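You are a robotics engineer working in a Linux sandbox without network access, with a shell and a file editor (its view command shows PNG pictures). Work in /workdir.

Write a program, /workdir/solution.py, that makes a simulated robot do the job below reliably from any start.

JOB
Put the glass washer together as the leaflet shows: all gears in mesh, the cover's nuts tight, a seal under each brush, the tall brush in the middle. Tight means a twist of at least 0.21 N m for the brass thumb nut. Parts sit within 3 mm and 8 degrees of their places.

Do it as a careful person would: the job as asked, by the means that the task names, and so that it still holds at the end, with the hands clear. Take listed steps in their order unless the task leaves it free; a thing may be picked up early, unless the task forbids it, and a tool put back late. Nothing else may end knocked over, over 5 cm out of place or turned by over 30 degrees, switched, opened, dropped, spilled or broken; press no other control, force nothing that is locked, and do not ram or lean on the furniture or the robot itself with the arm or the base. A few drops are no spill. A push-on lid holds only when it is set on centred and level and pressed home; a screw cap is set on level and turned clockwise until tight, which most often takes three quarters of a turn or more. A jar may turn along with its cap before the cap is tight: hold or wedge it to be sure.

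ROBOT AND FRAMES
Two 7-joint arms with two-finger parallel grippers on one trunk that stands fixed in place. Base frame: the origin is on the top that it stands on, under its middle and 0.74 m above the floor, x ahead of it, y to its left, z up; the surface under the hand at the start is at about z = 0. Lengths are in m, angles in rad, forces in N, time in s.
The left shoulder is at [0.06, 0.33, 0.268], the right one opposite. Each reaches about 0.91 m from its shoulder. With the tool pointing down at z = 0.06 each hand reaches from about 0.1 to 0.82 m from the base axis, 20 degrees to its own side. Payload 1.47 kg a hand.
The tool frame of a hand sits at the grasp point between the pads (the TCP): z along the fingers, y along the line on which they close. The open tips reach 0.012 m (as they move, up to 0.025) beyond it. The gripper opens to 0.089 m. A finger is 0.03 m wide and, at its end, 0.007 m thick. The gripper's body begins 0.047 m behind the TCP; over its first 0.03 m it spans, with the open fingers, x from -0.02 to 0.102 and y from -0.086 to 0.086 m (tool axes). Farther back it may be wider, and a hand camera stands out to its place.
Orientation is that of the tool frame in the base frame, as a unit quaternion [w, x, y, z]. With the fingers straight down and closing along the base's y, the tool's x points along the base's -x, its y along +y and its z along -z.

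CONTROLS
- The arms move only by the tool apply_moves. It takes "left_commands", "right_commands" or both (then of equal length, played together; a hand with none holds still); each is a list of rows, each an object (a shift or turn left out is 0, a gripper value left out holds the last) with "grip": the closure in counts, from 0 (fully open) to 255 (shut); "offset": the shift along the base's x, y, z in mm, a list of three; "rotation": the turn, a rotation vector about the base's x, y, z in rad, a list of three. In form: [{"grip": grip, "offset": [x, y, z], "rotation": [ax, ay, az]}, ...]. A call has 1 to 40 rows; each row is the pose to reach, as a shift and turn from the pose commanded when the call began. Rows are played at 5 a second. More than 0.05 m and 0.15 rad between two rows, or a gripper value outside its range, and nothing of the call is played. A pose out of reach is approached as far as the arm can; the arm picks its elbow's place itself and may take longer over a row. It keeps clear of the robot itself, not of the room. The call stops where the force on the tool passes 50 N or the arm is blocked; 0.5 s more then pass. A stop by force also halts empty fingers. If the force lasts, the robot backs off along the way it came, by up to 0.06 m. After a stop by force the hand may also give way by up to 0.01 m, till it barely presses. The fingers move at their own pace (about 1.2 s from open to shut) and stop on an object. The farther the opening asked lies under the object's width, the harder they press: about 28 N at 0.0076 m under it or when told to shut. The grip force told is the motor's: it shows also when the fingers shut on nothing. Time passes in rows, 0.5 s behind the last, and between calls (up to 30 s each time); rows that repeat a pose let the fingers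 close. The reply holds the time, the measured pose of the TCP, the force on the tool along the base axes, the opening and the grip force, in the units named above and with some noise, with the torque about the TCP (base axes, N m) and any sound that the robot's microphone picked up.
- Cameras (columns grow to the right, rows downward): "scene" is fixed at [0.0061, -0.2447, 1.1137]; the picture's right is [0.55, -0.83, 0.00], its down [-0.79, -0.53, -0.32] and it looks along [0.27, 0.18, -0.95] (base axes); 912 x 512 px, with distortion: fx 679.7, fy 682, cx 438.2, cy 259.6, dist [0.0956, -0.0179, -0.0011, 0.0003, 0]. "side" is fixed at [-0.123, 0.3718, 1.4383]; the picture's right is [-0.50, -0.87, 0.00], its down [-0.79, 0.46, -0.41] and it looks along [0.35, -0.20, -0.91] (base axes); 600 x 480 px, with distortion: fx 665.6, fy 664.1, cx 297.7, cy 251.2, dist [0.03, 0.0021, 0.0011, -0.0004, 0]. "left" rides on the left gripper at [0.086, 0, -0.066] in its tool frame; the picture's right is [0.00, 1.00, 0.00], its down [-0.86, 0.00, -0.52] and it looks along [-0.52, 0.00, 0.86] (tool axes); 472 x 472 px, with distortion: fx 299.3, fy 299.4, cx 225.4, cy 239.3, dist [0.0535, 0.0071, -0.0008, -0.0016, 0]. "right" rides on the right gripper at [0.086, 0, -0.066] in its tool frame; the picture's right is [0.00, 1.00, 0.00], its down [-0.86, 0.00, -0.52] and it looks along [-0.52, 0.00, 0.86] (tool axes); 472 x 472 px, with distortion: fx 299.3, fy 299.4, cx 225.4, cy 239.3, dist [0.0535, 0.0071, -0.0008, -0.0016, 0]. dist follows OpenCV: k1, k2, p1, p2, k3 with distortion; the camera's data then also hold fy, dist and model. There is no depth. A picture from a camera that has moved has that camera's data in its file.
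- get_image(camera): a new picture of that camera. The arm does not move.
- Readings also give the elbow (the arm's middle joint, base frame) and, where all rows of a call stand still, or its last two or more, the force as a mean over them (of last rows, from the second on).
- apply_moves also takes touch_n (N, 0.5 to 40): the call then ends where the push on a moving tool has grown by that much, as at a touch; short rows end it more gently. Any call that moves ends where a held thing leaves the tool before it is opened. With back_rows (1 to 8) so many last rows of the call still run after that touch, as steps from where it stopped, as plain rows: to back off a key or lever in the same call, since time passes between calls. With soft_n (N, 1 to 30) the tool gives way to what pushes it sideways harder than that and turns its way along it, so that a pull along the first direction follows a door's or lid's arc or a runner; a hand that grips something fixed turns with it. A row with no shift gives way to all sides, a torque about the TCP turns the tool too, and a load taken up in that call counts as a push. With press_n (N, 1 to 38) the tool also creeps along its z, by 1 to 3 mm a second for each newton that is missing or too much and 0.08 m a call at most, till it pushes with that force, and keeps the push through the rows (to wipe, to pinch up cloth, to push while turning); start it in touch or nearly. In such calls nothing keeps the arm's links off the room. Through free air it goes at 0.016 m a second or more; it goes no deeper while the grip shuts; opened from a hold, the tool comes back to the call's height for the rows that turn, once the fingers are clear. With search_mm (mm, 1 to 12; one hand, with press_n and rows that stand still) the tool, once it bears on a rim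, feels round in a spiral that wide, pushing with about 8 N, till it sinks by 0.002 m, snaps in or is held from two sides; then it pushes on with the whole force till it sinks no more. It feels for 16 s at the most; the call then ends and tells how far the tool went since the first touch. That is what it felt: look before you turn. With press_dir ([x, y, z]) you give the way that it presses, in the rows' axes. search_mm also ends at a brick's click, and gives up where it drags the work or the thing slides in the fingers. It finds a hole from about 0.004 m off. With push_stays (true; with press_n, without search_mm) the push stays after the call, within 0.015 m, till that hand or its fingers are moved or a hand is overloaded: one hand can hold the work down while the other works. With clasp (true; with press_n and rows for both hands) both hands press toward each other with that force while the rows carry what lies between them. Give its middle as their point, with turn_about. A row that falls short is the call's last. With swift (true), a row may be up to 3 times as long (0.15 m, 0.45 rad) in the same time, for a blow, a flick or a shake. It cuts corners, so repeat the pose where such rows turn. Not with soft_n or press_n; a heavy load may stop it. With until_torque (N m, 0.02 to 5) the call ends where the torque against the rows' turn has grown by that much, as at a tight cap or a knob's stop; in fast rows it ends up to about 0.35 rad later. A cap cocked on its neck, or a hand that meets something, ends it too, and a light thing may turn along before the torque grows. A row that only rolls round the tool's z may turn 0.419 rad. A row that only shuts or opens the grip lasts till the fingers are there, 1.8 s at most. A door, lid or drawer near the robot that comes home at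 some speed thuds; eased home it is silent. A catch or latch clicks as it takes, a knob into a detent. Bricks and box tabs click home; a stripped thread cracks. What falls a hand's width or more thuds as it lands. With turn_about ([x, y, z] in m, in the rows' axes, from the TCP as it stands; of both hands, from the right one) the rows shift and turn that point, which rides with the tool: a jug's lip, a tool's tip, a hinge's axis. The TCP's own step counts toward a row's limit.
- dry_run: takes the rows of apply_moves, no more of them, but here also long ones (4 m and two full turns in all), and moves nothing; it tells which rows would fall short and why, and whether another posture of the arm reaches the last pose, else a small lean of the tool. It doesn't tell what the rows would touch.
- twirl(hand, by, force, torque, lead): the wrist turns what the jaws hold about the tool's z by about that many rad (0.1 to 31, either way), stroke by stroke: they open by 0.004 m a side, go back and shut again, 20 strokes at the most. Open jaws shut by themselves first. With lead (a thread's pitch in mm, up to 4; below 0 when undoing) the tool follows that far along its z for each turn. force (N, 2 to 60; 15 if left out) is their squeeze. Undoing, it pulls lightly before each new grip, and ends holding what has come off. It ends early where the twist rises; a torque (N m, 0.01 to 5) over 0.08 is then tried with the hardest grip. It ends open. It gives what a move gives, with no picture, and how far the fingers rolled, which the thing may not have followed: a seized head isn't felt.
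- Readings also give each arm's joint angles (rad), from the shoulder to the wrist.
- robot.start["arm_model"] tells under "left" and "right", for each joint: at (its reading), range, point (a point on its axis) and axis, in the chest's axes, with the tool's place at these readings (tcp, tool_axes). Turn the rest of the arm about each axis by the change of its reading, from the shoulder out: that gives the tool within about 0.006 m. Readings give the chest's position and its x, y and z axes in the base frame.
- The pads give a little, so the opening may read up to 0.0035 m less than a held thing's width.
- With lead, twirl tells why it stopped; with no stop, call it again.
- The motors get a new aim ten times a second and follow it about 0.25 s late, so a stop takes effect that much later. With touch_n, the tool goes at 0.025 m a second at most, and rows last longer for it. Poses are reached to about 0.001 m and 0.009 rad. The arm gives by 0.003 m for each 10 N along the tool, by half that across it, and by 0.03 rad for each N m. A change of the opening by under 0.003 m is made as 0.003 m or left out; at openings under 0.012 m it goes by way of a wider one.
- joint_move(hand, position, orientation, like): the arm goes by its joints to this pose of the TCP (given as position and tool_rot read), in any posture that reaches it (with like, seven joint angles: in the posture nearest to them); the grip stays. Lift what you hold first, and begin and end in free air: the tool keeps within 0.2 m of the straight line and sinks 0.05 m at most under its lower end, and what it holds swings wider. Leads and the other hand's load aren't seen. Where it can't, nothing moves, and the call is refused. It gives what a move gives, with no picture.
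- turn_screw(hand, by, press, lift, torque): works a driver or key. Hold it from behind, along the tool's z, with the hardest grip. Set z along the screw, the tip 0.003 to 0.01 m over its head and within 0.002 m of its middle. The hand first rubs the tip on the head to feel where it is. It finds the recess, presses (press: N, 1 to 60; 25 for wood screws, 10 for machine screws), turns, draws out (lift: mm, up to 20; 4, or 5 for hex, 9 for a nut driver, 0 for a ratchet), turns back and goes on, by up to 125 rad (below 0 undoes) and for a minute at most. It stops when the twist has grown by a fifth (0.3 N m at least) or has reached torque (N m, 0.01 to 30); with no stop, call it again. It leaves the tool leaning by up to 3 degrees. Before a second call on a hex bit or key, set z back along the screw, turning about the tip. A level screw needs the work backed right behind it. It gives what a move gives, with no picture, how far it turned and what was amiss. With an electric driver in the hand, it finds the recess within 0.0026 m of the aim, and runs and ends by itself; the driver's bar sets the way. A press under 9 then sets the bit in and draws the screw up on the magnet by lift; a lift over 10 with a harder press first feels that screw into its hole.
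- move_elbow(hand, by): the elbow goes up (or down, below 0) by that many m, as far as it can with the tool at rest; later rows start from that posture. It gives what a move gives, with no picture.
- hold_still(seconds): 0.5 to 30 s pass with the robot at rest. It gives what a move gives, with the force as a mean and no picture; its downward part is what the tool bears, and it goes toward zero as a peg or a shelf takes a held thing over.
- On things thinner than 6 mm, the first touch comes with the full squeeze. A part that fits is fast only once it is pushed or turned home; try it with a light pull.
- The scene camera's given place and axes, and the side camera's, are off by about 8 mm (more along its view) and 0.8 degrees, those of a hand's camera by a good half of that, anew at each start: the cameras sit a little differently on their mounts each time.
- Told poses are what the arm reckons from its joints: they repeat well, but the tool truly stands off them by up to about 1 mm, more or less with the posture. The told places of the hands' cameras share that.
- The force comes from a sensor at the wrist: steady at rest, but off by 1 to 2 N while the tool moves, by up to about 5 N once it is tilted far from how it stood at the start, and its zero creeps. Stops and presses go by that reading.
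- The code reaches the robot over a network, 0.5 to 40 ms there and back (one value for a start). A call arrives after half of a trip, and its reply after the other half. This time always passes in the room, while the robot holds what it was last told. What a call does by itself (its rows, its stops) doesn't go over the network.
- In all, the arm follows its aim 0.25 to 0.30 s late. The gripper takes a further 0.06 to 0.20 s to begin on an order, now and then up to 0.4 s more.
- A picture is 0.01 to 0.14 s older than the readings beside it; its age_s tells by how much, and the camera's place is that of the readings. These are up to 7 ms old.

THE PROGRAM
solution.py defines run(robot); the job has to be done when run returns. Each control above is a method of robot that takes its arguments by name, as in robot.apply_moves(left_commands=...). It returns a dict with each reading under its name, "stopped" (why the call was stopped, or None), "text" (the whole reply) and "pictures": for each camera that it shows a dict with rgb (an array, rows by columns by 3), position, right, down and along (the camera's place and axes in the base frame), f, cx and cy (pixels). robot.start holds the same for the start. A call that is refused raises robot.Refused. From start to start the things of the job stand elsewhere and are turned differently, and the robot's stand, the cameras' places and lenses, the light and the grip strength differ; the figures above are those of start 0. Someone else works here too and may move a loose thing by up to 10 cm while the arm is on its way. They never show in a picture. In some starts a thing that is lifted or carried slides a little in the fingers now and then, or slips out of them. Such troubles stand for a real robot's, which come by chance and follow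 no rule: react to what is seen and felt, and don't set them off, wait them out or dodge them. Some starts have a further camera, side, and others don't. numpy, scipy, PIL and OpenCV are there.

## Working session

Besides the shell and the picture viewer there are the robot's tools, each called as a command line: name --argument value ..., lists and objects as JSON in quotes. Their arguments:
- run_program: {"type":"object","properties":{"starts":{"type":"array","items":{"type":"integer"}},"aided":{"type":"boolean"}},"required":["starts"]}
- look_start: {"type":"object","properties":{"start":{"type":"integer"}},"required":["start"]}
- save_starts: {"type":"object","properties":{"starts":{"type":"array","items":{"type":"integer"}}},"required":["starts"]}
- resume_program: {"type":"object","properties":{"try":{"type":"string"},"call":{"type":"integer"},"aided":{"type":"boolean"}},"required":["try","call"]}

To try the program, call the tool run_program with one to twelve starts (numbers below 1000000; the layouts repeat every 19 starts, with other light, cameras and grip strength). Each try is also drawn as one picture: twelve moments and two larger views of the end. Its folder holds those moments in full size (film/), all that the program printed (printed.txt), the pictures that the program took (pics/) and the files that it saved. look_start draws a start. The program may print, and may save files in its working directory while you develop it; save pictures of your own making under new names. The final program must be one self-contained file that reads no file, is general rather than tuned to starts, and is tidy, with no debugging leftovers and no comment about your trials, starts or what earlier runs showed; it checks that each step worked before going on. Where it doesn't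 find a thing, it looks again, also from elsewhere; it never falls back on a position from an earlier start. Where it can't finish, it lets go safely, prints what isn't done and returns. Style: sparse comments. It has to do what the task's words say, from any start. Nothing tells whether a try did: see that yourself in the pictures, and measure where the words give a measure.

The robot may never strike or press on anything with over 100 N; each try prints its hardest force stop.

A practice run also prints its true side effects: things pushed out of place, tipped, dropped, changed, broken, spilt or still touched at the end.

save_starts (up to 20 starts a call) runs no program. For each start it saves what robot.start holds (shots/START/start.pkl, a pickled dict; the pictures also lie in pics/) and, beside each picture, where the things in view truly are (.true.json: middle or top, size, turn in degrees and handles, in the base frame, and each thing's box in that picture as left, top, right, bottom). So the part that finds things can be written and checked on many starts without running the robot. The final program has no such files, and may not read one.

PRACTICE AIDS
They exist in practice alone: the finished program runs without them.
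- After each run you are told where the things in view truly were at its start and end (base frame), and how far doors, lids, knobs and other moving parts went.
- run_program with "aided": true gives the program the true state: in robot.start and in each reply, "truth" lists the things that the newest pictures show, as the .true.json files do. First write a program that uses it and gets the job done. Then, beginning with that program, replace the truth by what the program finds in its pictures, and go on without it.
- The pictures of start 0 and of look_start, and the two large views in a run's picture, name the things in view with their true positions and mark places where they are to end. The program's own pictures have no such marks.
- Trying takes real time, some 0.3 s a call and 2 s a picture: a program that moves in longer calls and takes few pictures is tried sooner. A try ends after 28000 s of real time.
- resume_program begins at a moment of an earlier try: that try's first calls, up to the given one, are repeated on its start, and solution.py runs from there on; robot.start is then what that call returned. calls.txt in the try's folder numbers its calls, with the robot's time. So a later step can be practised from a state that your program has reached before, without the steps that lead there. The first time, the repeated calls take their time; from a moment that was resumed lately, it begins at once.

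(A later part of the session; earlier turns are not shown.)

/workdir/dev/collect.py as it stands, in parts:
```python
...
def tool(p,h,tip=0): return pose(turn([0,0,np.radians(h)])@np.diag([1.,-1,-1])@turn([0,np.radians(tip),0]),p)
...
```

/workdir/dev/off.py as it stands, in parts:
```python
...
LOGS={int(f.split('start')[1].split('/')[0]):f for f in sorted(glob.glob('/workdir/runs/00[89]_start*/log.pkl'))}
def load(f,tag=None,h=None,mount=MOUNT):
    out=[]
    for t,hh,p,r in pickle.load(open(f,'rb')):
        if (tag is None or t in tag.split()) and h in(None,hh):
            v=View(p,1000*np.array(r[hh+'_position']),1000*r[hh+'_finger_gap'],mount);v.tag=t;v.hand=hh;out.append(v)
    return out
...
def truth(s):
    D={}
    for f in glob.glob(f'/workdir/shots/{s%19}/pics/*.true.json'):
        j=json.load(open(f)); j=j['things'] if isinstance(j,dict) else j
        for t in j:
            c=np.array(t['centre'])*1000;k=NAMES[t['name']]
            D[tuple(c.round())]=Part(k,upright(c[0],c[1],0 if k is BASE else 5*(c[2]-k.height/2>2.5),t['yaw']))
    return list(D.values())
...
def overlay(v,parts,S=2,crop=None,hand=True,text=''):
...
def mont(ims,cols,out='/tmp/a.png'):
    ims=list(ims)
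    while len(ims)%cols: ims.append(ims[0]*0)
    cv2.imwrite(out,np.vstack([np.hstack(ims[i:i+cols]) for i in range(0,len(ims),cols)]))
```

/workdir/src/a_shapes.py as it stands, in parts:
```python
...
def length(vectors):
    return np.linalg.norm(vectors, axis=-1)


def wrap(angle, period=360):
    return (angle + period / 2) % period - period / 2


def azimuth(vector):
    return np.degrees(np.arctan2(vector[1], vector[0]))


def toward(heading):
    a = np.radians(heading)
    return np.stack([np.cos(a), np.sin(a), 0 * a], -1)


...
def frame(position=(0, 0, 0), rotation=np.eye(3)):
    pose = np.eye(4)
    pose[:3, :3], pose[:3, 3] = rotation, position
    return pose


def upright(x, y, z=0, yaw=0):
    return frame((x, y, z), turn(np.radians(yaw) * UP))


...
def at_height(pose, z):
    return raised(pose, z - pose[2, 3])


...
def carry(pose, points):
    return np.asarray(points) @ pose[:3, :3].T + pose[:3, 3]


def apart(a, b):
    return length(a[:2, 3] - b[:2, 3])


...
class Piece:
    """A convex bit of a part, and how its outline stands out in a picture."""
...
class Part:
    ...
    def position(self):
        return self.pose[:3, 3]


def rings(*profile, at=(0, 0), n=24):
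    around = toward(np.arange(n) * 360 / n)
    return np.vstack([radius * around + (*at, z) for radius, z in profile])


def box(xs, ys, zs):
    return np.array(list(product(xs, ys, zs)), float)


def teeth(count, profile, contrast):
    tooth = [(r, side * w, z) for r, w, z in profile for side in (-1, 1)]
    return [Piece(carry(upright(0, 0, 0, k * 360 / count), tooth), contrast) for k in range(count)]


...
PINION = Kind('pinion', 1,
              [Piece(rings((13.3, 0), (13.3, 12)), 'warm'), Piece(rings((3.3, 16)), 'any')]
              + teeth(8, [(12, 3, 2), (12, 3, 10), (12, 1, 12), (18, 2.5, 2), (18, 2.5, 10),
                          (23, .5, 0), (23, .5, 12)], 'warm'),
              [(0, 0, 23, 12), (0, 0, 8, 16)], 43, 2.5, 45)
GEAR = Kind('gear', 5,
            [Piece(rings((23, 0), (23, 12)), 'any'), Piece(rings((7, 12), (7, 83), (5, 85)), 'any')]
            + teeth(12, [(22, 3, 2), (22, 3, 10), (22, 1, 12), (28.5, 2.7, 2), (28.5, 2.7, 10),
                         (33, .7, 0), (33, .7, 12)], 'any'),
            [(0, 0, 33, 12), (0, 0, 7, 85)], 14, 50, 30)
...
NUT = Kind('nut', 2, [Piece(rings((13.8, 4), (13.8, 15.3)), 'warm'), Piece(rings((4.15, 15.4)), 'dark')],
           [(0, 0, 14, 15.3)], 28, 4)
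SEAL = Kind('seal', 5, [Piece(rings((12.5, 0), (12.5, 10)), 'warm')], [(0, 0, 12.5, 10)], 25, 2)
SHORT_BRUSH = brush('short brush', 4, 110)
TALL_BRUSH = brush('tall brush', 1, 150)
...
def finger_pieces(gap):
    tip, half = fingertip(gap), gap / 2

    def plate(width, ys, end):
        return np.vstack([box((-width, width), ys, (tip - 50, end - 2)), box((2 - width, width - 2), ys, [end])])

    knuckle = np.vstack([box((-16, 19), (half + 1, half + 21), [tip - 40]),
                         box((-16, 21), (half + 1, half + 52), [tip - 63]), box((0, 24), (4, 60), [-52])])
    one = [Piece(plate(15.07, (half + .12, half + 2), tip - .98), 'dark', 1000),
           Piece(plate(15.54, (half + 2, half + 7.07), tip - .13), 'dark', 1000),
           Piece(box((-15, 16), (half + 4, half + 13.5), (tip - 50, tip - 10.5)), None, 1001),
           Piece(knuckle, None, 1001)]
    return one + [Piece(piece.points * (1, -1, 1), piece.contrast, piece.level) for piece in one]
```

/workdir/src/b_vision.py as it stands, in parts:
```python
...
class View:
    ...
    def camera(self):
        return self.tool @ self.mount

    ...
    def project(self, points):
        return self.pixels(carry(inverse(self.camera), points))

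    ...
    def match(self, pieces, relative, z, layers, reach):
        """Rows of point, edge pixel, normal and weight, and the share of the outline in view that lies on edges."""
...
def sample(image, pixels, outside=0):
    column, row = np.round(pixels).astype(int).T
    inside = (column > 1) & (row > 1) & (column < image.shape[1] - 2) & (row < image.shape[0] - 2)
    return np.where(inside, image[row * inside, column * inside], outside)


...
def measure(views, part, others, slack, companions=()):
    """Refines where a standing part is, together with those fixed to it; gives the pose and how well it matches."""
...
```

View /tmp/a.png

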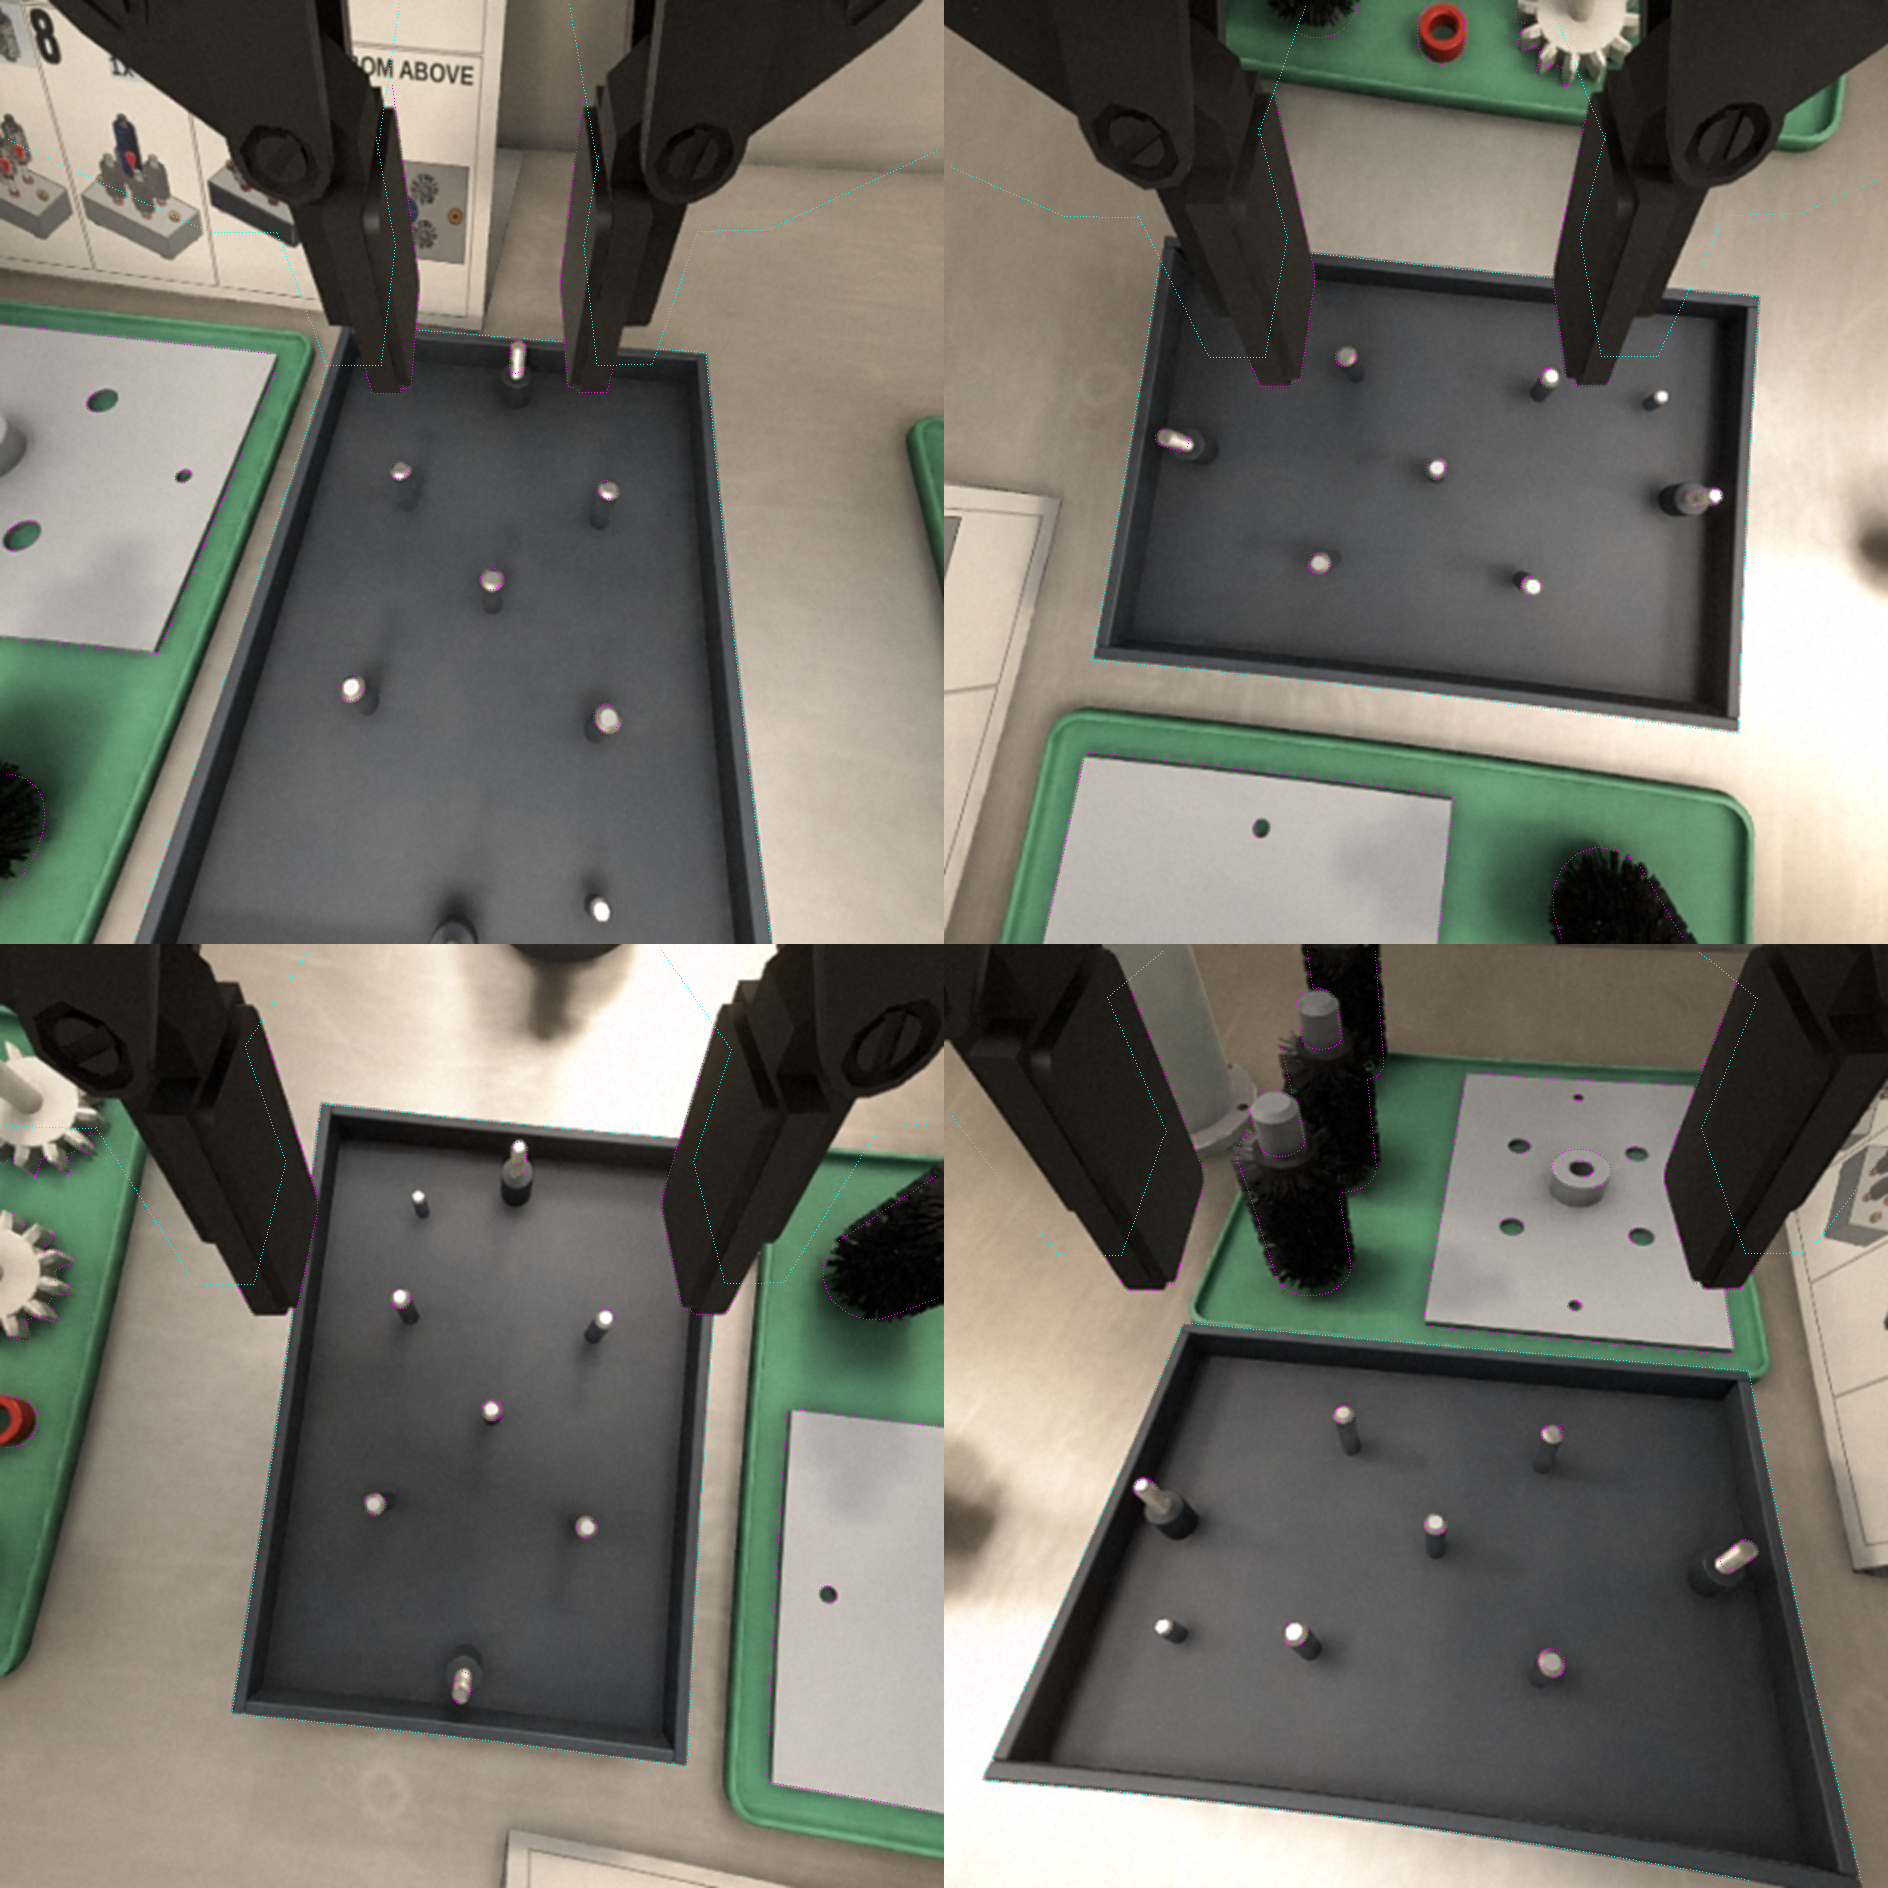

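```bash
cd /workdir && python - <<'E'
s=open('src/a_shapes.py').read()
s=s.replace('''    knuckle = np.vstack([box((-16, 19), (half + 1, half + 21), [tip - 40]),
                         box((-16, 21), (half + 1, half + 52), [tip - 63]), box((0, 24), (4, 60), [-52])])''',
'''    knuckle = np.vstack([box((-10, 17), (half + 2, half + 17), [tip - 40]),
                         box((-10, 17), (half + 1, half + 50), [tip - 68]),
                         box([20], (4 + half / 3, 60), [-50])])''')
s=s.replace("box((-15, 16), (half + 4, half + 13.5)","box((-10, 11), (half + 4, half + 13.5)")
open('src/a_shapes.py','w').write(s)
E
cat >> dev/off.py <<'E'
def fulltruth(s):
    T=truth(s);P=[p for p in T if p.kind is PINION][0];b=[p for p in T if p.kind is SHORT_BRUSH and p.position[0]>380][0]
    a=azimuth(b.position-P.position)-azimuth([140,194.5]);u=toward(a-90)
    return T+[Part(NUT,frame(b.position+u*d)) for d in(72,128)]+[Part(TALL_BRUSH,frame(b.position+u*200))]
try: MOUNTS=pickle.load(open('/workdir/dev/mounts.pkl','rb'))
except Exception: pass
E
cat > dev/v2.py <<'E'
from off import *
ims=[]
for s,f in sorted(LOGS.items()):
    T=fulltruth(s)
    for h in('right',):
        if (s,h) not in MOUNTS: continue
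        V=load(f,'survey',h,MOUNTS[s,h]);v=V[0];rgb=v.rgb.reshape(-1,3);g=rgb.mean(1);sat=np.ptp(rgb,axis=1)/(g+1)
        m=(g>70)&(g<235)&(sat<.35)&(rgb[:,1]-(rgb[:,0]+rgb[:,2])/2<.1*g);w=np.median(rgb[m]/g[m,None],0);o=''
        for k,r,z in((SEAL,10,10),(PINION,11,12),(NUT,9,15),(TALL_BRUSH,18,120),(SHORT_BRUSH,16,85),(SHORT_BRUSH,4,110),(SEAL,24,0),(GEAR,16,12)):
            X=np.vstack([carry(p.pose,rings((r,z))) for p in T if p.kind is k and p.position[1]<0]);px=v.project(X);c=np.stack([sample(v.rgb[...,i],px,np.nan) for i in range(3)],1)
            o+=' %s'%np.nanmedian(c/w,0).astype(int)
        print(s,w,int(np.median(g[m])),o);ims.append(overlay(v,T,1,text=str(s)))
mont(ims[:12],4)
E
cd dev && python v2.py
```

```text
0 [1.08 1.   0.92] 160  [196  85  83] [163  90  58] [132 105  35] [ 36  57 116] [39 40 43] [140 149 164] [108 163 143] [203 208 212]
1 [1.06 1.02 0.92] 135  [171  75  73] [145  81  52] [116  91  29] [ 33  48 100] [29 30 32] [120 129 141] [ 97 145 128] [182 186 189]
2 [1.05 1.02 0.93] 136  [174  74  73] [146  79  48] [110  85  25] [ 36  58 108] [35 36 38] [119 127 141] [ 96 145 129] [189 195 199]
4 [1.09 1.01 0.9 ] 146  [147  76  78] [155  86  51] [154 126  44] [23 44 90] [27 28 30] [134 143 157] [ 86 128 113] [173 177 182]
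5 [1.09 1.01 0.9 ] 147  [163  70  65] [155  83  47] [93 72 20] [ 33  52 113] [48 49 52] [130 139 151] [ 93 143 122] [174 178 182]
6 [1.1  1.03 0.87] 132  [165  75  72] [196 123  89] [108  85  26] [ 24  46 101] [-9223372036854775808 -9223372036854775808 -9223372036854775808] [-9223372036854775808 -9223372036854775808 -9223372036854775808] [ 92 141 122] [176 179 182]
8 [1.08 1.02 0.9 ] 140  [159  73  70] [144  78  48] [103  80  23] [ 41  65 123] [29 29 30] [130 137 150] [100 150 132] [195 198 205]
9 [1.11 1.01 0.88] 122  [152  72  69] [187 122  92] [110  86  26] [24 49 94] [-9223372036854775808 -9223372036854775808 -9223372036854775808] [-9223372036854775808 -9223372036854775808 -9223372036854775808] [ 90 137 118] [179 181 185]
10 [1.09 1.02 0.89] 137  [181  91  88] [196 128 100] [162 130  43] [18 33 73] [48 49 49] [134 143 156] [105 154 135] [174 177 177]
11 [1.1  1.01 0.89] 148  [191  86  84] [167  94  64] [137 107  35] [ 39  60 108] [34 35 35] [140 149 163] [108 161 142] [208 212 216]
14 [1.13 1.   0.87] 132  [167  80  79] [211 140 110] [138 114  43] [ 26  51 109] [-9223372036854775808 -9223372036854775808 -9223372036854775808] [-9223372036854775808 -9223372036854775808 -9223372036854775808] [103 158 138] [172 174 179]
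15 [1.06 1.   0.94] 144  [189  93  93] [196 118  88] [162 130  43] [12 26 64] [36 35 38] [137 146 158] [107 157 141] [194 196 201]
16 [1.1  1.   0.89] 138  [145  64  61] [156  82  44] [101  79  23] [ 30  52 105] [36 36 38] [119 125 136] [ 81 124 106] [182 186 188]/workdir/dev/v2.py:11: RuntimeWarning: All-NaN slice encountered
  o+=' %s'%np.nanmedian(c/w,0).astype(int)
/workdir/dev/v2.py:11: RuntimeWarning: invalid value encountered in cast
  o+=' %s'%np.nanmedian(c/w,0).astype(int)
```

View /tmp/a.png

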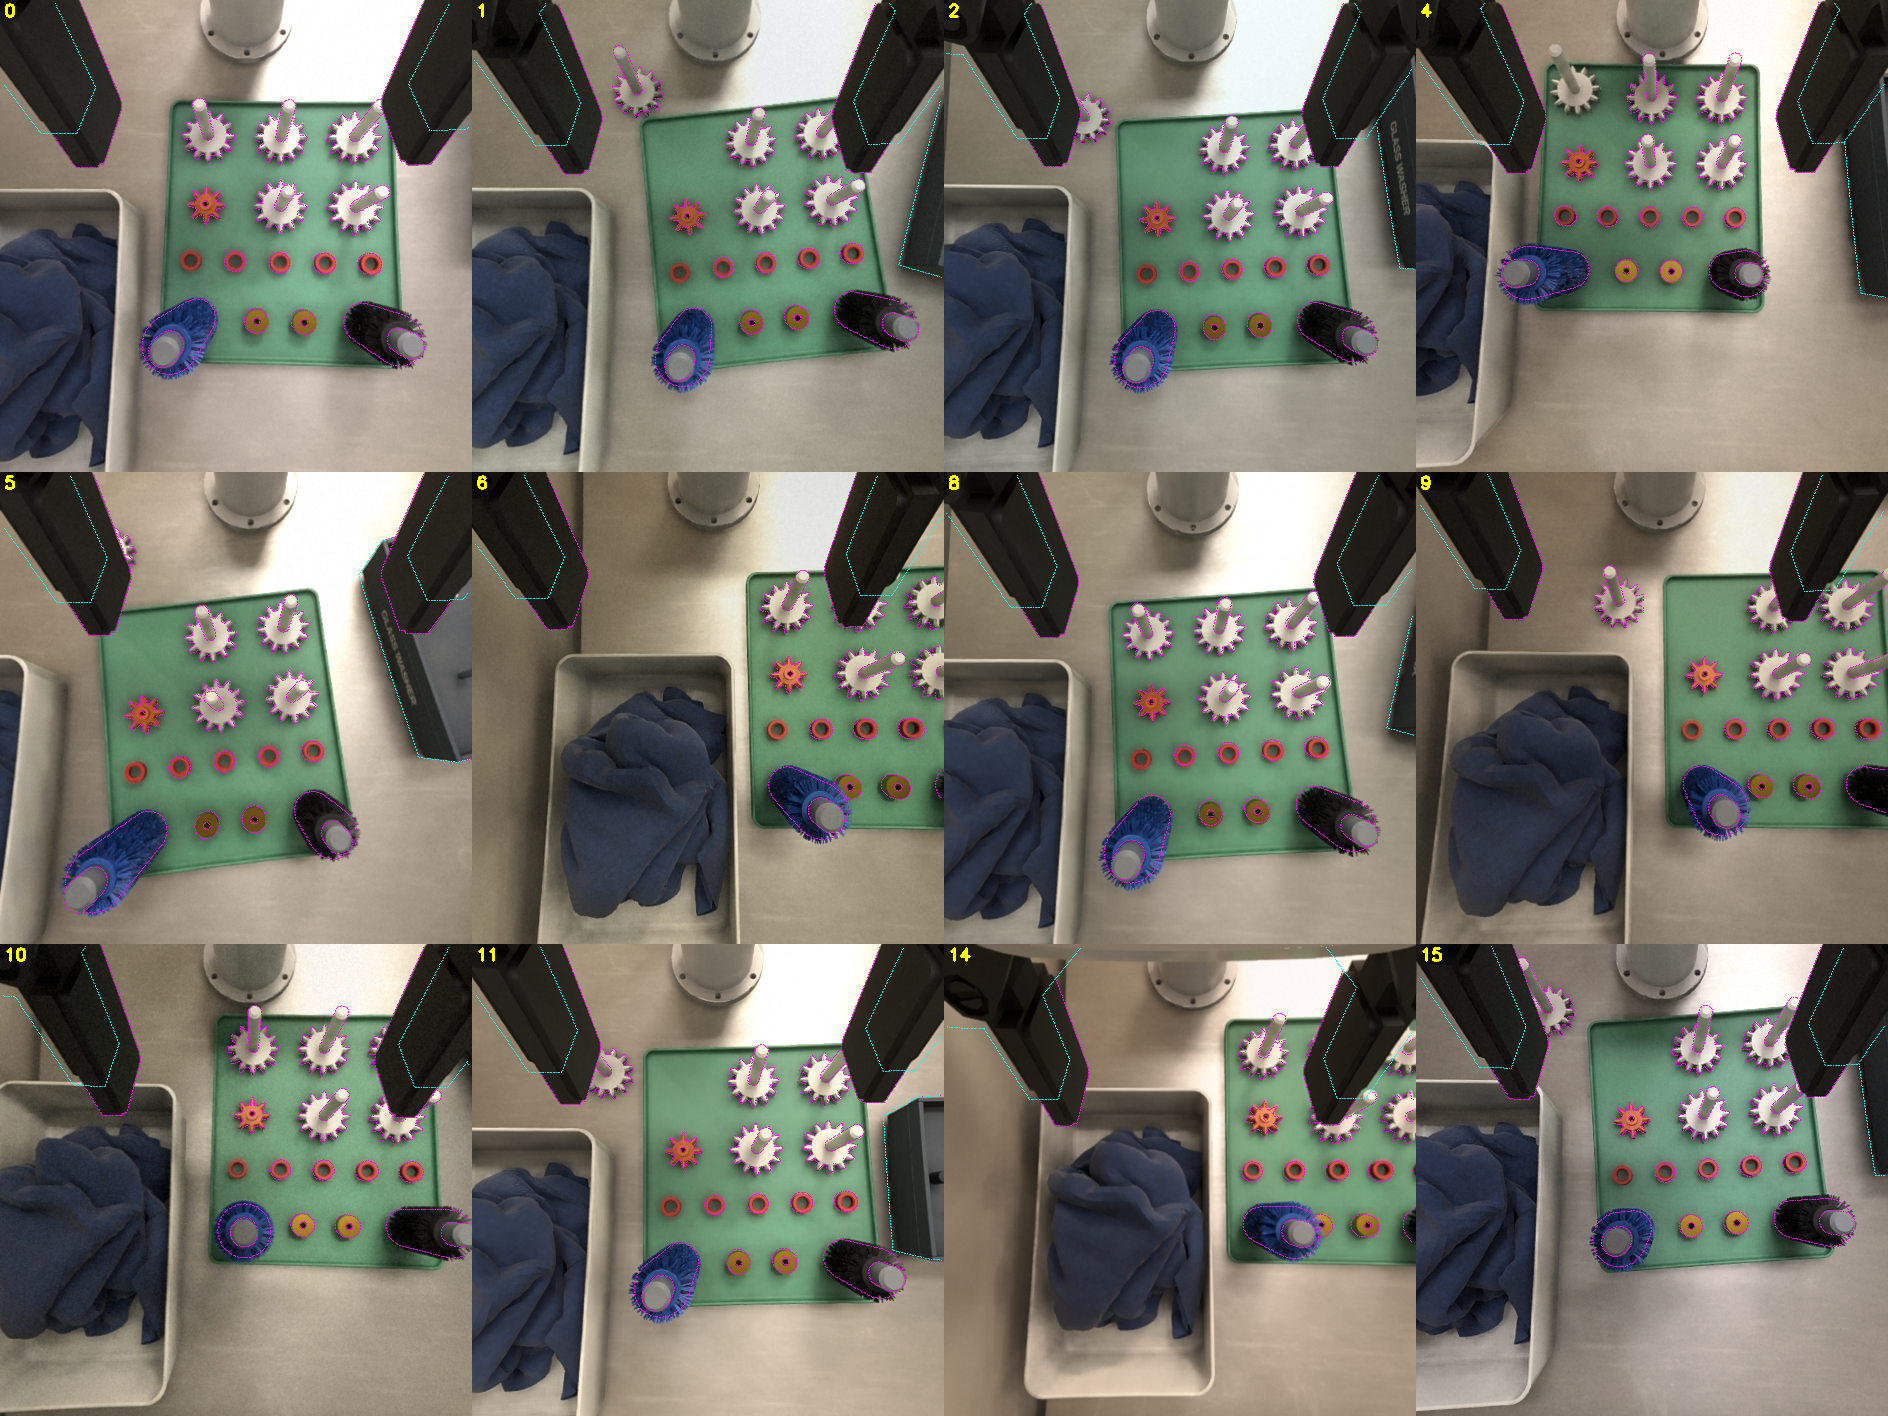

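```bash
cd /workdir && cat > src/c_find.py <<'E'


# ---------------------------------------------------------------- finding parts

CELL = 2
GRID = np.stack(np.meshgrid(np.arange(-40, 680, CELL), np.arange(-720, 720, CELL), [0.0]), -1)[:, :, 0]
HUES = {SEAL: (-20, 10), PINION: (10, 29), NUT: (29, 62), TALL_BRUSH: (-155, -115), 'tray': (125, 175)}


def colour_mask(view, kind):
    rgb = cv2.GaussianBlur(view.rgb, (0, 0), .8)
    grey = rgb.mean(2)
    plain = (grey > 70) & (grey < 235) & (np.ptp(rgb, axis=2) < .35 * grey) & (rgb[..., 1] < 1.07 * grey)
    white = np.median(np.vstack([rgb[plain], (150, 140, 130)]), 0)
    hue, saturation, value = cv2.split(cv2.cvtColor((rgb / white).astype(np.float32), cv2.COLOR_RGB2HSV))
    if kind is SHORT_BRUSH:
        return value < .42
    low, high = HUES[kind]
    vivid = {TALL_BRUSH: .6, 'tray': .22}.get(kind, .36)
    return (wrap(hue) > low) & (wrap(hue) < high) & (saturation > vivid) & (value > .2)


def top_view(views, images, layers, z, step=1):
    """The images blended on a level plane, leaving out what known things hide; NaN where unseen."""
    points = (GRID[::step, ::step] + z * UP).reshape(-1, 3)
    total = weights = 0
    for view, image, levels in zip(views, images, layers):
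        pixels = view.project(points).astype(np.float32).reshape(len(GRID) // step, -1, 2)
        distance = length(points - view.camera[:3, 3]).reshape(pixels.shape[:2])
        free = (cv2.dilate(levels, np.ones((5, 5))) < z).astype(np.uint8)
        weight = cv2.remap(free, pixels, None, cv2.INTER_NEAREST) * (distance < 620) / distance ** 3
        total = total + weight * cv2.remap(image.astype(np.float32), pixels, None, cv2.INTER_LINEAR)
        weights = weights + weight
    return total / np.where(weights > 0, weights, np.nan)


def ring_mean(image, inner, outer, waves=0):
    """For each cell, the mean over a ring round it, or the strength and phase of a wave along that ring."""
    side = np.arange(-(outer // CELL), outer // CELL + 1) * CELL
    offsets = side + 1j * side[:, None]
    ring = (abs(offsets) >= inner) & (abs(offsets) <= outer)
    kernel = ring * np.exp(1j * waves * np.angle(offsets)) / ring.sum()
    image = np.nan_to_num(image)
    return cv2.filter2D(image, -1, kernel.real) + (1j * cv2.filter2D(image, -1, kernel.imag) if waves else 0)


def peaks(score, least, spacing, most=10):
    score = np.nan_to_num(score)
    for _ in range(most):
        cell = np.unravel_index(score.argmax(), score.shape)
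        if score[cell] < least:
            return
        yield cell
        cv2.circle(score, (int(cell[1]), int(cell[0])), spacing // CELL, 0, -1)


def spot_coloured(kind, views, layers, z):
    seen = top_view(views, [colour_mask(view, kind) for view in views], layers, z + 8)
    radius = int(kind.columns[0][2]) + 2
    score = ring_mean(seen, 0, radius) - 2 * ring_mean(seen, radius + 5, radius + 10)
    return [upright(*GRID[cell]) for cell in peaks(score, .27, 24)]


def spot_gears(kind, views, layers, z):
    grey = top_view(views, [view.channels['glint'] for view in views], layers, z + 9)
    seen = np.isfinite(grey) * 1.0
    detail = np.tanh((grey - ring_mean(grey, 0, 8) / (ring_mean(seen, 0, 8) + 1e-6)) / 5)
    wave = ring_mean(detail, 24, 31, 12)
    return [upright(*GRID[cell], np.angle(wave[cell], deg=True) / 12 + flip)
            for cell in peaks(abs(wave), .17, 50) for flip in (0, 15)]


def spot_brushes(kind, views, layers, z):
    masks = [colour_mask(view, kind) for view in views]
    slices = [top_view(views, masks, layers, z + h) for h in np.linspace(15, kind.height - 30, 4)]
    cap = top_view(views, [view.channels['glint'] for view in views], layers, z + kind.height)
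    body = np.mean([ring_mean(cut, 13, 21) - .5 * ring_mean(cut, 32, 42) for cut in slices], 0)
    score = body + np.clip(ring_mean(cap, 0, 8) - ring_mean(cap, 13, 19), -50, 50) / 250
    return [upright(*GRID[cell]) for cell in peaks(score * (body > .35), .55, 44)]


def spot_plates(kind, views, layers, z):
    """Looks for the rectangle that base and cover share."""
    corners = kind.pieces[0].points
    grey = top_view(views, [view.rgb[..., 0] ** .5 for view in views], layers, z + corners[:, 2].max(), 2)
    down, across = np.gradient(cv2.GaussianBlur(grey, (5, 5), 1))
    slope = np.nan_to_num(across + 1j * down)
    grain = np.fft.fft2(slope ** 2 / (abs(slope) ** 2 + .03))
    (w, h, _), run = corners.max(0), np.linspace(-1, 1, 50)
    outline = np.r_[w + 1j * h * run, -w + 1j * h * run, w * run + 1j * h, w * run - 1j * h] / (2 * CELL)
    found = []
    for yaw in np.arange(0, 180, 2.5):
        spin, template = np.exp(1j * np.radians(yaw)), np.zeros(grey.shape, complex)
        cells = np.round(outline * spin)
        np.add.at(template, (cells.imag.astype(int), cells.real.astype(int)), np.repeat([1, -1], 100) * spin ** 2 / 200)
        score = np.fft.ifft2(grain * np.fft.fft2(template).conj()).real
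        found += [(score[cell], upright(*GRID[::2, ::2][cell], yaw)) for cell in peaks(score, .3, 10, 4)]
    poses = []
    for _, pose in sorted(found, key=lambda item: -item[0]):
        if all(apart(pose, other) > 12 for other in poses):
            poses.append(pose)
    return poses[:5]


SPOTTERS = {BASE: spot_plates, COVER: spot_plates, GEAR: spot_gears, TALL_BRUSH: spot_brushes, SHORT_BRUSH: spot_brushes}


def find_trays(views):
    green = top_view(views, [colour_mask(view, 'tray') for view in views], [view.layers([]) for view in views], 10)
    mask = cv2.morphologyEx((green > .4).astype(np.uint8), cv2.MORPH_CLOSE, np.ones((25, 25)))
    outlines = cv2.findContours(mask, cv2.RETR_EXTERNAL, cv2.CHAIN_APPROX_SIMPLE)[0]
    trays = [cv2.boxPoints(cv2.minAreaRect(o)) * CELL + GRID[0, 0, :2].astype(np.float32) for o in outlines]
    return [tray for tray in trays if cv2.contourArea(tray) > 200 ** 2]


def find(kind, views, others, support, count):
    """The best standing parts of a kind in the views, besides the others; support gives the height under a place."""
    layers = [view.layers(others) for view in views]
    scored = []
    for pose in SPOTTERS.get(kind, spot_coloured)(kind, views, layers, 0 if kind is BASE else 4):
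        part = Part(kind, at_height(pose, 0 if kind is BASE else support(pose)))
        points = carry(part.pose, np.vstack([piece.points for piece in kind.pieces[:2]]))
        worth = [(sample(levels, view.project(points), np.inf) < points[:, 2]).mean() ** 3
                 / length(view.camera[:3, 3] - part.position) for view, levels in zip(views, layers)]
        part.pose, share = measure([views[np.argmax(worth)]], part, others, 8)
        scored.append((share, part))
    found = []
    for share, part in sorted(scored, key=lambda item: -item[0]):
        part.share = share
        if share > .3 and all(apart(part.pose, other.pose) > 22 for other in found + others):
            found.append(part)
    return found[:count]
E
cat > dev/v3.py <<'E'
from off import *
def support_of(trays): return lambda pose: TRAY_TOP*any(cv2.pointPolygonTest(t,tuple(pose[:2,3]),False)>0 for t in trays)
for s,f in sorted(LOGS.items()):
    if len(sys.argv)>1 and str(s) not in sys.argv: continue
    T=fulltruth(s);V=[v for h in('left','right') if (s,h) in MOUNTS for v in load(f,'survey',h,MOUNTS[s,h])]
    if len(V)<5: continue
    t=time.time();trays=find_trays(V);parts=[];print(s,[np.round(cv2.minAreaRect(t)[1]) for t in trays])
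    for k in(BASE,TALL_BRUSH,SHORT_BRUSH,GEAR,COVER,PINION,NUT,SEAL):
        F=find(k,V,parts,support_of(trays),9);o=''
        for p in F:
            q=min([q for q in T if q.kind is k],key=lambda q:apart(q.pose,p.pose));d=apart(q.pose,p.pose)
            o+=' %.2f:'%p.share+('%.1f'%d if d<12 else '(%d,%d)'%tuple(p.position[:2]))+('Z' if d<12 and q.position[2]!=p.position[2] else '')
        parts+=F[:k.count];print(' ',k.name[:5],o,'MISSING'*(len(F)<k.count),end=' |')
    print('%.1fs'%(time.time()-t))
E
cd dev && python v3.py
```

```text
0 [array([329., 290.]), array([290., 330.])]
  base  0.97:0.8 0.33:(390,337)  |  tall   0.84:1.1  |  short  0.81:0.9 0.73:1.2 0.73:0.4 0.68:0.4 0.33:(549,-531)  |  gear  0.86:1.1 0.81:1.1 0.73:0.4 0.72:0.0 0.67:0.8 0.37:(276,-168) 0.34:(-42,13) 0.31:(363,-158)  |  cover  0.99:0.4  |  pinio  0.78:0.5  |  nut  0.84:1.2 0.65:0.4  |  seal  0.85:0.8 0.85:0.9 0.85:(388,-401) 0.84:0.7 0.84:0.6  |6.3s
1 [array([332., 292.]), array([330., 291.])]
  base  0.90:0.4 0.61:(418,332)  |  tall   0.86:1.0  |  short  0.73:2.6 0.72:1.2 0.70:2.0 0.66:2.2  |  gear  0.85:0.4 0.77:0.6 0.76:0.8 0.69:1.0 0.67:0.3 0.38:(205,-324) 0.36:(-39,13) 0.32:(261,-149) 0.31:(463,-259)  |  cover  0.99:2.7  |  pinio  0.71:0.5  |  nut  0.73:1.4 0.69:0.7  |  seal  0.84:0.7 0.84:0.4 0.84:1.1 0.84:(409,-377) 0.84:0.6  |5.7s
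2 [array([290., 330.]), array([330., 291.])]
  base  0.88:0.5 0.58:(274,-13) 0.44:(410,306) 0.34:(410,331)  |  tall   0.80:0.4  |  short  0.78:0.3 0.77:0.9 0.76:0.6 0.67:0.2 0.34:(67,31)  |  gear  0.83:1.3 0.82:0.3 0.78:0.5 0.67:0.3 0.57:0.2  |  cover  0.99:0.5  |  pinio  0.70:0.5  |  nut  0.72:0.9 0.67:0.8  |  seal  0.85:0.8 0.84:0.4 0.84:(413,-386) 0.84:0.2 0.84:0.3  |5.5s
4 [array([330., 290.]), array([291., 331.])]
  base  0.96:0.4 0.34:(374,269) 0.33:(373,306)  |  tall   0.60:0.7  |  short  0.79:0.9 0.72:1.4 0.65:0.4 0.49:6.1  |  gear  0.73:0.8 0.73:0.9 0.71:1.0 0.71:(168,-445) 0.63:0.7 0.38:(267,-203) 0.38:(324,-261) 0.34:(132,-306)  |  cover  0.99:0.3  |  pinio  0.66:0.7  |  nut  0.85:1.4 0.82:1.0  |  seal  0.84:0.1 0.84:0.8 0.84:0.7 0.84:0.7 0.84:0.4 0.49:(623,399)  |5.7s
5 [array([330., 290.]), array([330., 291.])]
  base  0.90:0.1 0.30:(420,179)  |  tall   0.69:2.7  |  short  0.79:1.2 0.77:1.3 0.73:0.7 0.31:(68,32)  |  gear  0.83:0.8 0.80:1.5 0.79:1.2 0.71:0.4 0.62:0.1 0.35:(226,-329) 0.35:(385,-238)  |  cover  0.99:0.1 0.40:(351,-429)  |  pinio  0.72:1.1  |  nut  0.62:1.0 0.61:1.3  |  seal  0.85:0.9 0.85:0.8 0.84:0.6 0.84:0.9 0.71:(441,-471)  |5.8s
6 [array([330., 291.]), array([329., 292.])]
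  base  0.89:1.5 0.35:(387,468)  |  tall   0.60:0.4  |  short  0.85:1.9 0.81:2.4 0.72:2.0 0.35:(66,18)  |  gear  0.72:1.7 0.71:0.6 0.69:0.9 0.65:0.1 0.63:0.5 0.40:(214,-97)  |  cover  0.99:1.6 0.30:(481,-402)  |  pinio  0.70:0.8  |  nut  0.71:0.3 0.67:0.4  |  seal  0.85:0.3 0.84:(397,-252) 0.65:1.7 0.65:0.7 0.58:1.1  |5.5s
8 [array([290., 328.]), array([331., 291.])]
  base  0.96:0.5 0.43:(403,326)  |  tall   0.66:0.7  |  short  0.80:0.8 0.72:1.2 0.69:1.0 0.68:1.2 0.32:(65,20)  |  gear  0.86:1.9 0.81:1.4 0.77:1.5 0.76:1.4 0.68:1.9  |  cover  0.99:0.4 0.39:(381,380)  |  pinio  0.71:1.4  |  nut  0.68:2.4 0.64:1.9  |  seal  0.85:2.7 0.85:1.7 0.84:(427,-395) 0.84:2.0 0.84:2.2  |5.8s
9 [array([288., 326.]), array([330., 294.])]
  base  0.96:1.4 0.47:(413,408) 0.34:(440,-455)  |  tall   0.58:1.3  |  short  0.73:2.6 0.66:2.0 0.45:(472,-549) 0.33:(66,19)  |  gear  0.73:2.3 0.73:2.2 0.69:3.4 0.65:1.1 0.63:1.6 0.35:(378,-94) 0.34:(218,-138) 0.34:(278,-62)  |  cover  0.99:1.3  |  pinio  0.63:1.2  |  nut  0.68:1.5 0.68:1.5  |  seal  0.84:0.9 0.84:(398,-288) 0.81:1.1 0.60:1.8 0.59:1.9  |5.2s
10 [array([328., 290.]), array([292., 331.])]
  base  0.91:0.4 0.60:(391,-496) 0.47:(374,367)  |  tall   0.88:0.9  |  short  0.81:0.9 0.80:0.4 0.73:0.7 0.39:(65,37)  |  gear  0.78:1.0 0.74:1.8 0.72:0.3 0.72:1.2 0.68:0.6 0.42:(159,291) 0.42:(243,-101) 0.39:(137,-345) 0.37:(152,-99)  |  cover  0.98:0.6 0.48:(347,-500)  |  pinio  0.68:0.3  |  nut  0.86:0.7 0.72:0.4  |  seal  0.84:0.5 0.84:2.0 0.84:2.1 0.84:0.5 0.84:(349,-344) 0.50:(621,567)  |5.5s
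11 [array([329., 290.]), array([330., 291.])]
  base  0.95:0.7 0.56:(366,-12) 0.34:(401,354)  |  tall   0.82:0.9  |  short  0.82:1.7 0.73:0.5 0.70:2.1 0.62:1.2  |  gear  0.80:0.4 0.78:0.0 0.77:0.8 0.66:1.0 0.60:0.8 0.38:(333,-125)  |  cover  0.99:0.6  |  pinio  0.74:0.1  |  nut  0.86:1.9 0.78:1.6  |  seal  0.85:1.6 0.85:1.1 0.84:(398,-389) 0.84:0.7 0.84:0.8  |5.3s
14 [array([328., 288.]), array([330., 292.])]
  base  0.85:0.6 0.50:(391,-407) 0.39:(376,479)  |  tall   0.67:0.6  |  short  0.87:0.4 0.80:1.3 0.31:(405,-20) 0.31:(65,20)  |  gear  0.78:1.0 0.71:0.8 0.71:0.9 0.68:2.9 0.63:0.6 0.40:(156,-99) 0.38:(341,-492) 0.33:(259,-94) 0.30:(533,487)  |  cover  0.99:0.8 0.37:(443,-394)  |  pinio  0.67:2.8  |  nut  0.74:1.5 0.65:1.6  |  seal  0.84:2.3 0.84:2.0 0.73:0.2 0.69:2.1 0.64:0.5  |5.0s
15 [array([290., 330.]), array([330., 291.])]
  base  0.84:1.0 0.39:(369,312)  |  tall   0.79:1.0  |  short  0.82:1.3 0.77:1.2 0.68:1.0 0.65:1.5 0.40:(59,36)  |  gear  0.80:0.3 0.72:0.9 0.67:0.4 0.67:0.7 0.65:0.6 0.32:(156,-440) 0.31:(314,-145)  |  cover  0.99:0.6 0.45:(346,-580)  |  pinio  0.70:1.5  |  nut  0.88:0.7 0.87:0.8  |  seal  0.84:0.1 0.84:0.3 0.84:(361,-382) 0.84:0.2 0.84:0.4 0.40:(616,495)  |5.8s
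16 [array([290., 330.]), array([328., 290.])]
  base  0.92:0.5 0.48:(337,-97) 0.47:(342,-45) 0.39:(414,220) 0.35:(414,257)  |  tall   0.58:1.4  |  short  0.81:0.5 0.79:1.6 0.66:1.0 MISSING |  gear  0.82:0.5 0.76:0.8 0.72:0.7 0.70:0.7 0.63:0.6 0.39:(336,72) 0.33:(279,-270) 0.32:(184,-302) 0.32:(383,-305)  |  cover  0.99:1.6 0.37:(316,279)  |  pinio  0.55:0.9  |  nut  0.86:1.5 0.69:1.5  |  seal  0.85:1.2 0.85:(400,-500) 0.84:0.9 0.84:1.0 0.83:0.9  |5.3s
```

```bash
cd /workdir && cat > dev/v4.py <<'E'
from off import *
from scipy.optimize import minimize
def gear(p):
    R,w0,rm,wm,rt,wt,c,wr,sr,sc,sh,H=p
    return [Piece(rings((R,0),(R,H)),'any'),Piece(rings((sr,H),(sr,sh-sc),(5,sh)),'any')]+teeth(12,[(22,w0,c),(22,w0,H-c),(22,wr,H),(22,wr,0),(rm,wm,c),(rm,wm,H-c),(rt,wt,c),(rt,wt,H-c),(rt-1,.3,0),(rt-1,.3,H)],'any')
def pinion(p):
    R,w0,rm,wm,rt,wt,c,wr,hr,hz,H=p
    return [Piece(rings((R,0),(R,H)),'warm'),Piece(rings((hr,hz)),'any')]+teeth(8,[(12,w0,c),(12,w0,H-c),(12,wr,H),(12,wr,0),(rm,wm,c),(rm,wm,H-c),(rt,wt,c),(rt,wt,H-c),(rt-1,.3,0),(rt-1,.3,H)],'warm')
def nut(p): return [Piece(rings((p[0],p[1]),(p[0],p[2])),'warm'),Piece(rings((p[3],p[2]+.1)),'dark')]
def seal(p): return [Piece(rings((p[0],p[1]),(p[0],p[2])),'warm')]
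def br(p): return [Piece(rings((p[0],p[1]),(p[0],p[2])),'fuzzy'),Piece(rings((p[3],p[4]),(p[3],p[5]),(p[6],p[7])),'any')]
V=[(v,s) for s,f in LOGS.items() for h in('left','right') if (s,h) in MOUNTS and s in(0,1,2,4,5,8,10,11,15,16) for v in load(f,'near far base',h,MOUNTS[s,h])]
ims=[]
for k,fn,p in((GEAR,gear,[23,3,28.5,2.7,33,.7,2,1,7,2,85,12]),(PINION,pinion,[13.3,3,18,2.5,23,.5,2,1,3.3,16,12]),(NUT,nut,[13.8,4,15.3,4.15]),(SEAL,seal,[12.5,0,10]),(SHORT_BRUSH,br,[23,5,86,11,90,108,9,110]),(TALL_BRUSH,br,[23,5,126,11,130,148,9,150])):
    p=np.array(p,float);k.pieces=fn(p);S=[]
    for v,s in V:
        T=fulltruth(s)
        for q in T:
            d=length(v.camera[:3,3]-q.position)
            if q.kind is k and d<330 and (abs(v.project(q.position+np.outer([0,k.height],UP))-236)<200).all(): S.append((d,v,q,T))
    S=sorted(S,key=lambda a:a[0])[:24];S=[(v,q,T,v.layers([o for o in T if o is not q])) for d,v,q,T in S]
    def cost(p):
        pcs=fn(p);e=[]
        for v,q,T,L in S:
            rel=inverse(v.camera)@q.pose;m,_=v.match(pcs,rel,q.position[2],L,3);e.append(((v.pixels(carry(rel,m[:,:3]))-m[:,3:5])*m[:,5:7]).sum(1)*np.maximum(m[:,7],.4))
        e=np.concatenate(e);return (e*e/(e*e+.5)).mean()
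    p0=p.copy();c0=None
    for it,st in enumerate((.8,.5,.3,.2,.1)):
        k.pieces=fn(p);sh=[];err=[]
        for v,q,T,L in S:
            if it==0:q.true=q.pose
            q.pose,a=measure([v],q,T,2);sh.append(a);err.append(v.tool[:3,:2].T@(q.pose-q.true)[:3,3])
        c=cost(p);c0=c0 or c
        for i in range(len(p)):
            for d in(st,-st):
                for _ in range(4):
                    n=p.copy();n[i]+=d;cn=cost(n)
                    if cn<c-3e-4:p,c=n,cn
                    else:break
    print(k.name,len(S),p,'%.3f %.3f'%(c0,c),'share',np.percentile(sh,[0,20,50]),'err',np.median(err,0),np.std(err,0))
    ims+=[overlay(v,T,4,(q.position+UP*k.height/2,440),False) for v,q,T,L in S[:2]]
mont(ims,4)
E
cd dev && time python v4.py
```

```text
gear 15 [23.4  3.9 29.9  2.7 33.   0.9  2.2  0.5  7.   1.9 84.7 12. ] 0.344 0.266 share [0.72 0.77 0.79] err [ 0.2  -0.18] [0.59 0.31]Traceback (most recent call last):
  File "/workdir/dev/v4.py", line 33, in <module>
    c=cost(p);c0=c0 or c
  File "/workdir/dev/v4.py", line 26, in cost
    e=np.concatenate(e);return (e*e/(e*e+.5)).mean()
ValueError: need at least one array to concatenate

real	0m14.553s
user	0m14.036s
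sys	0m0.688s
```

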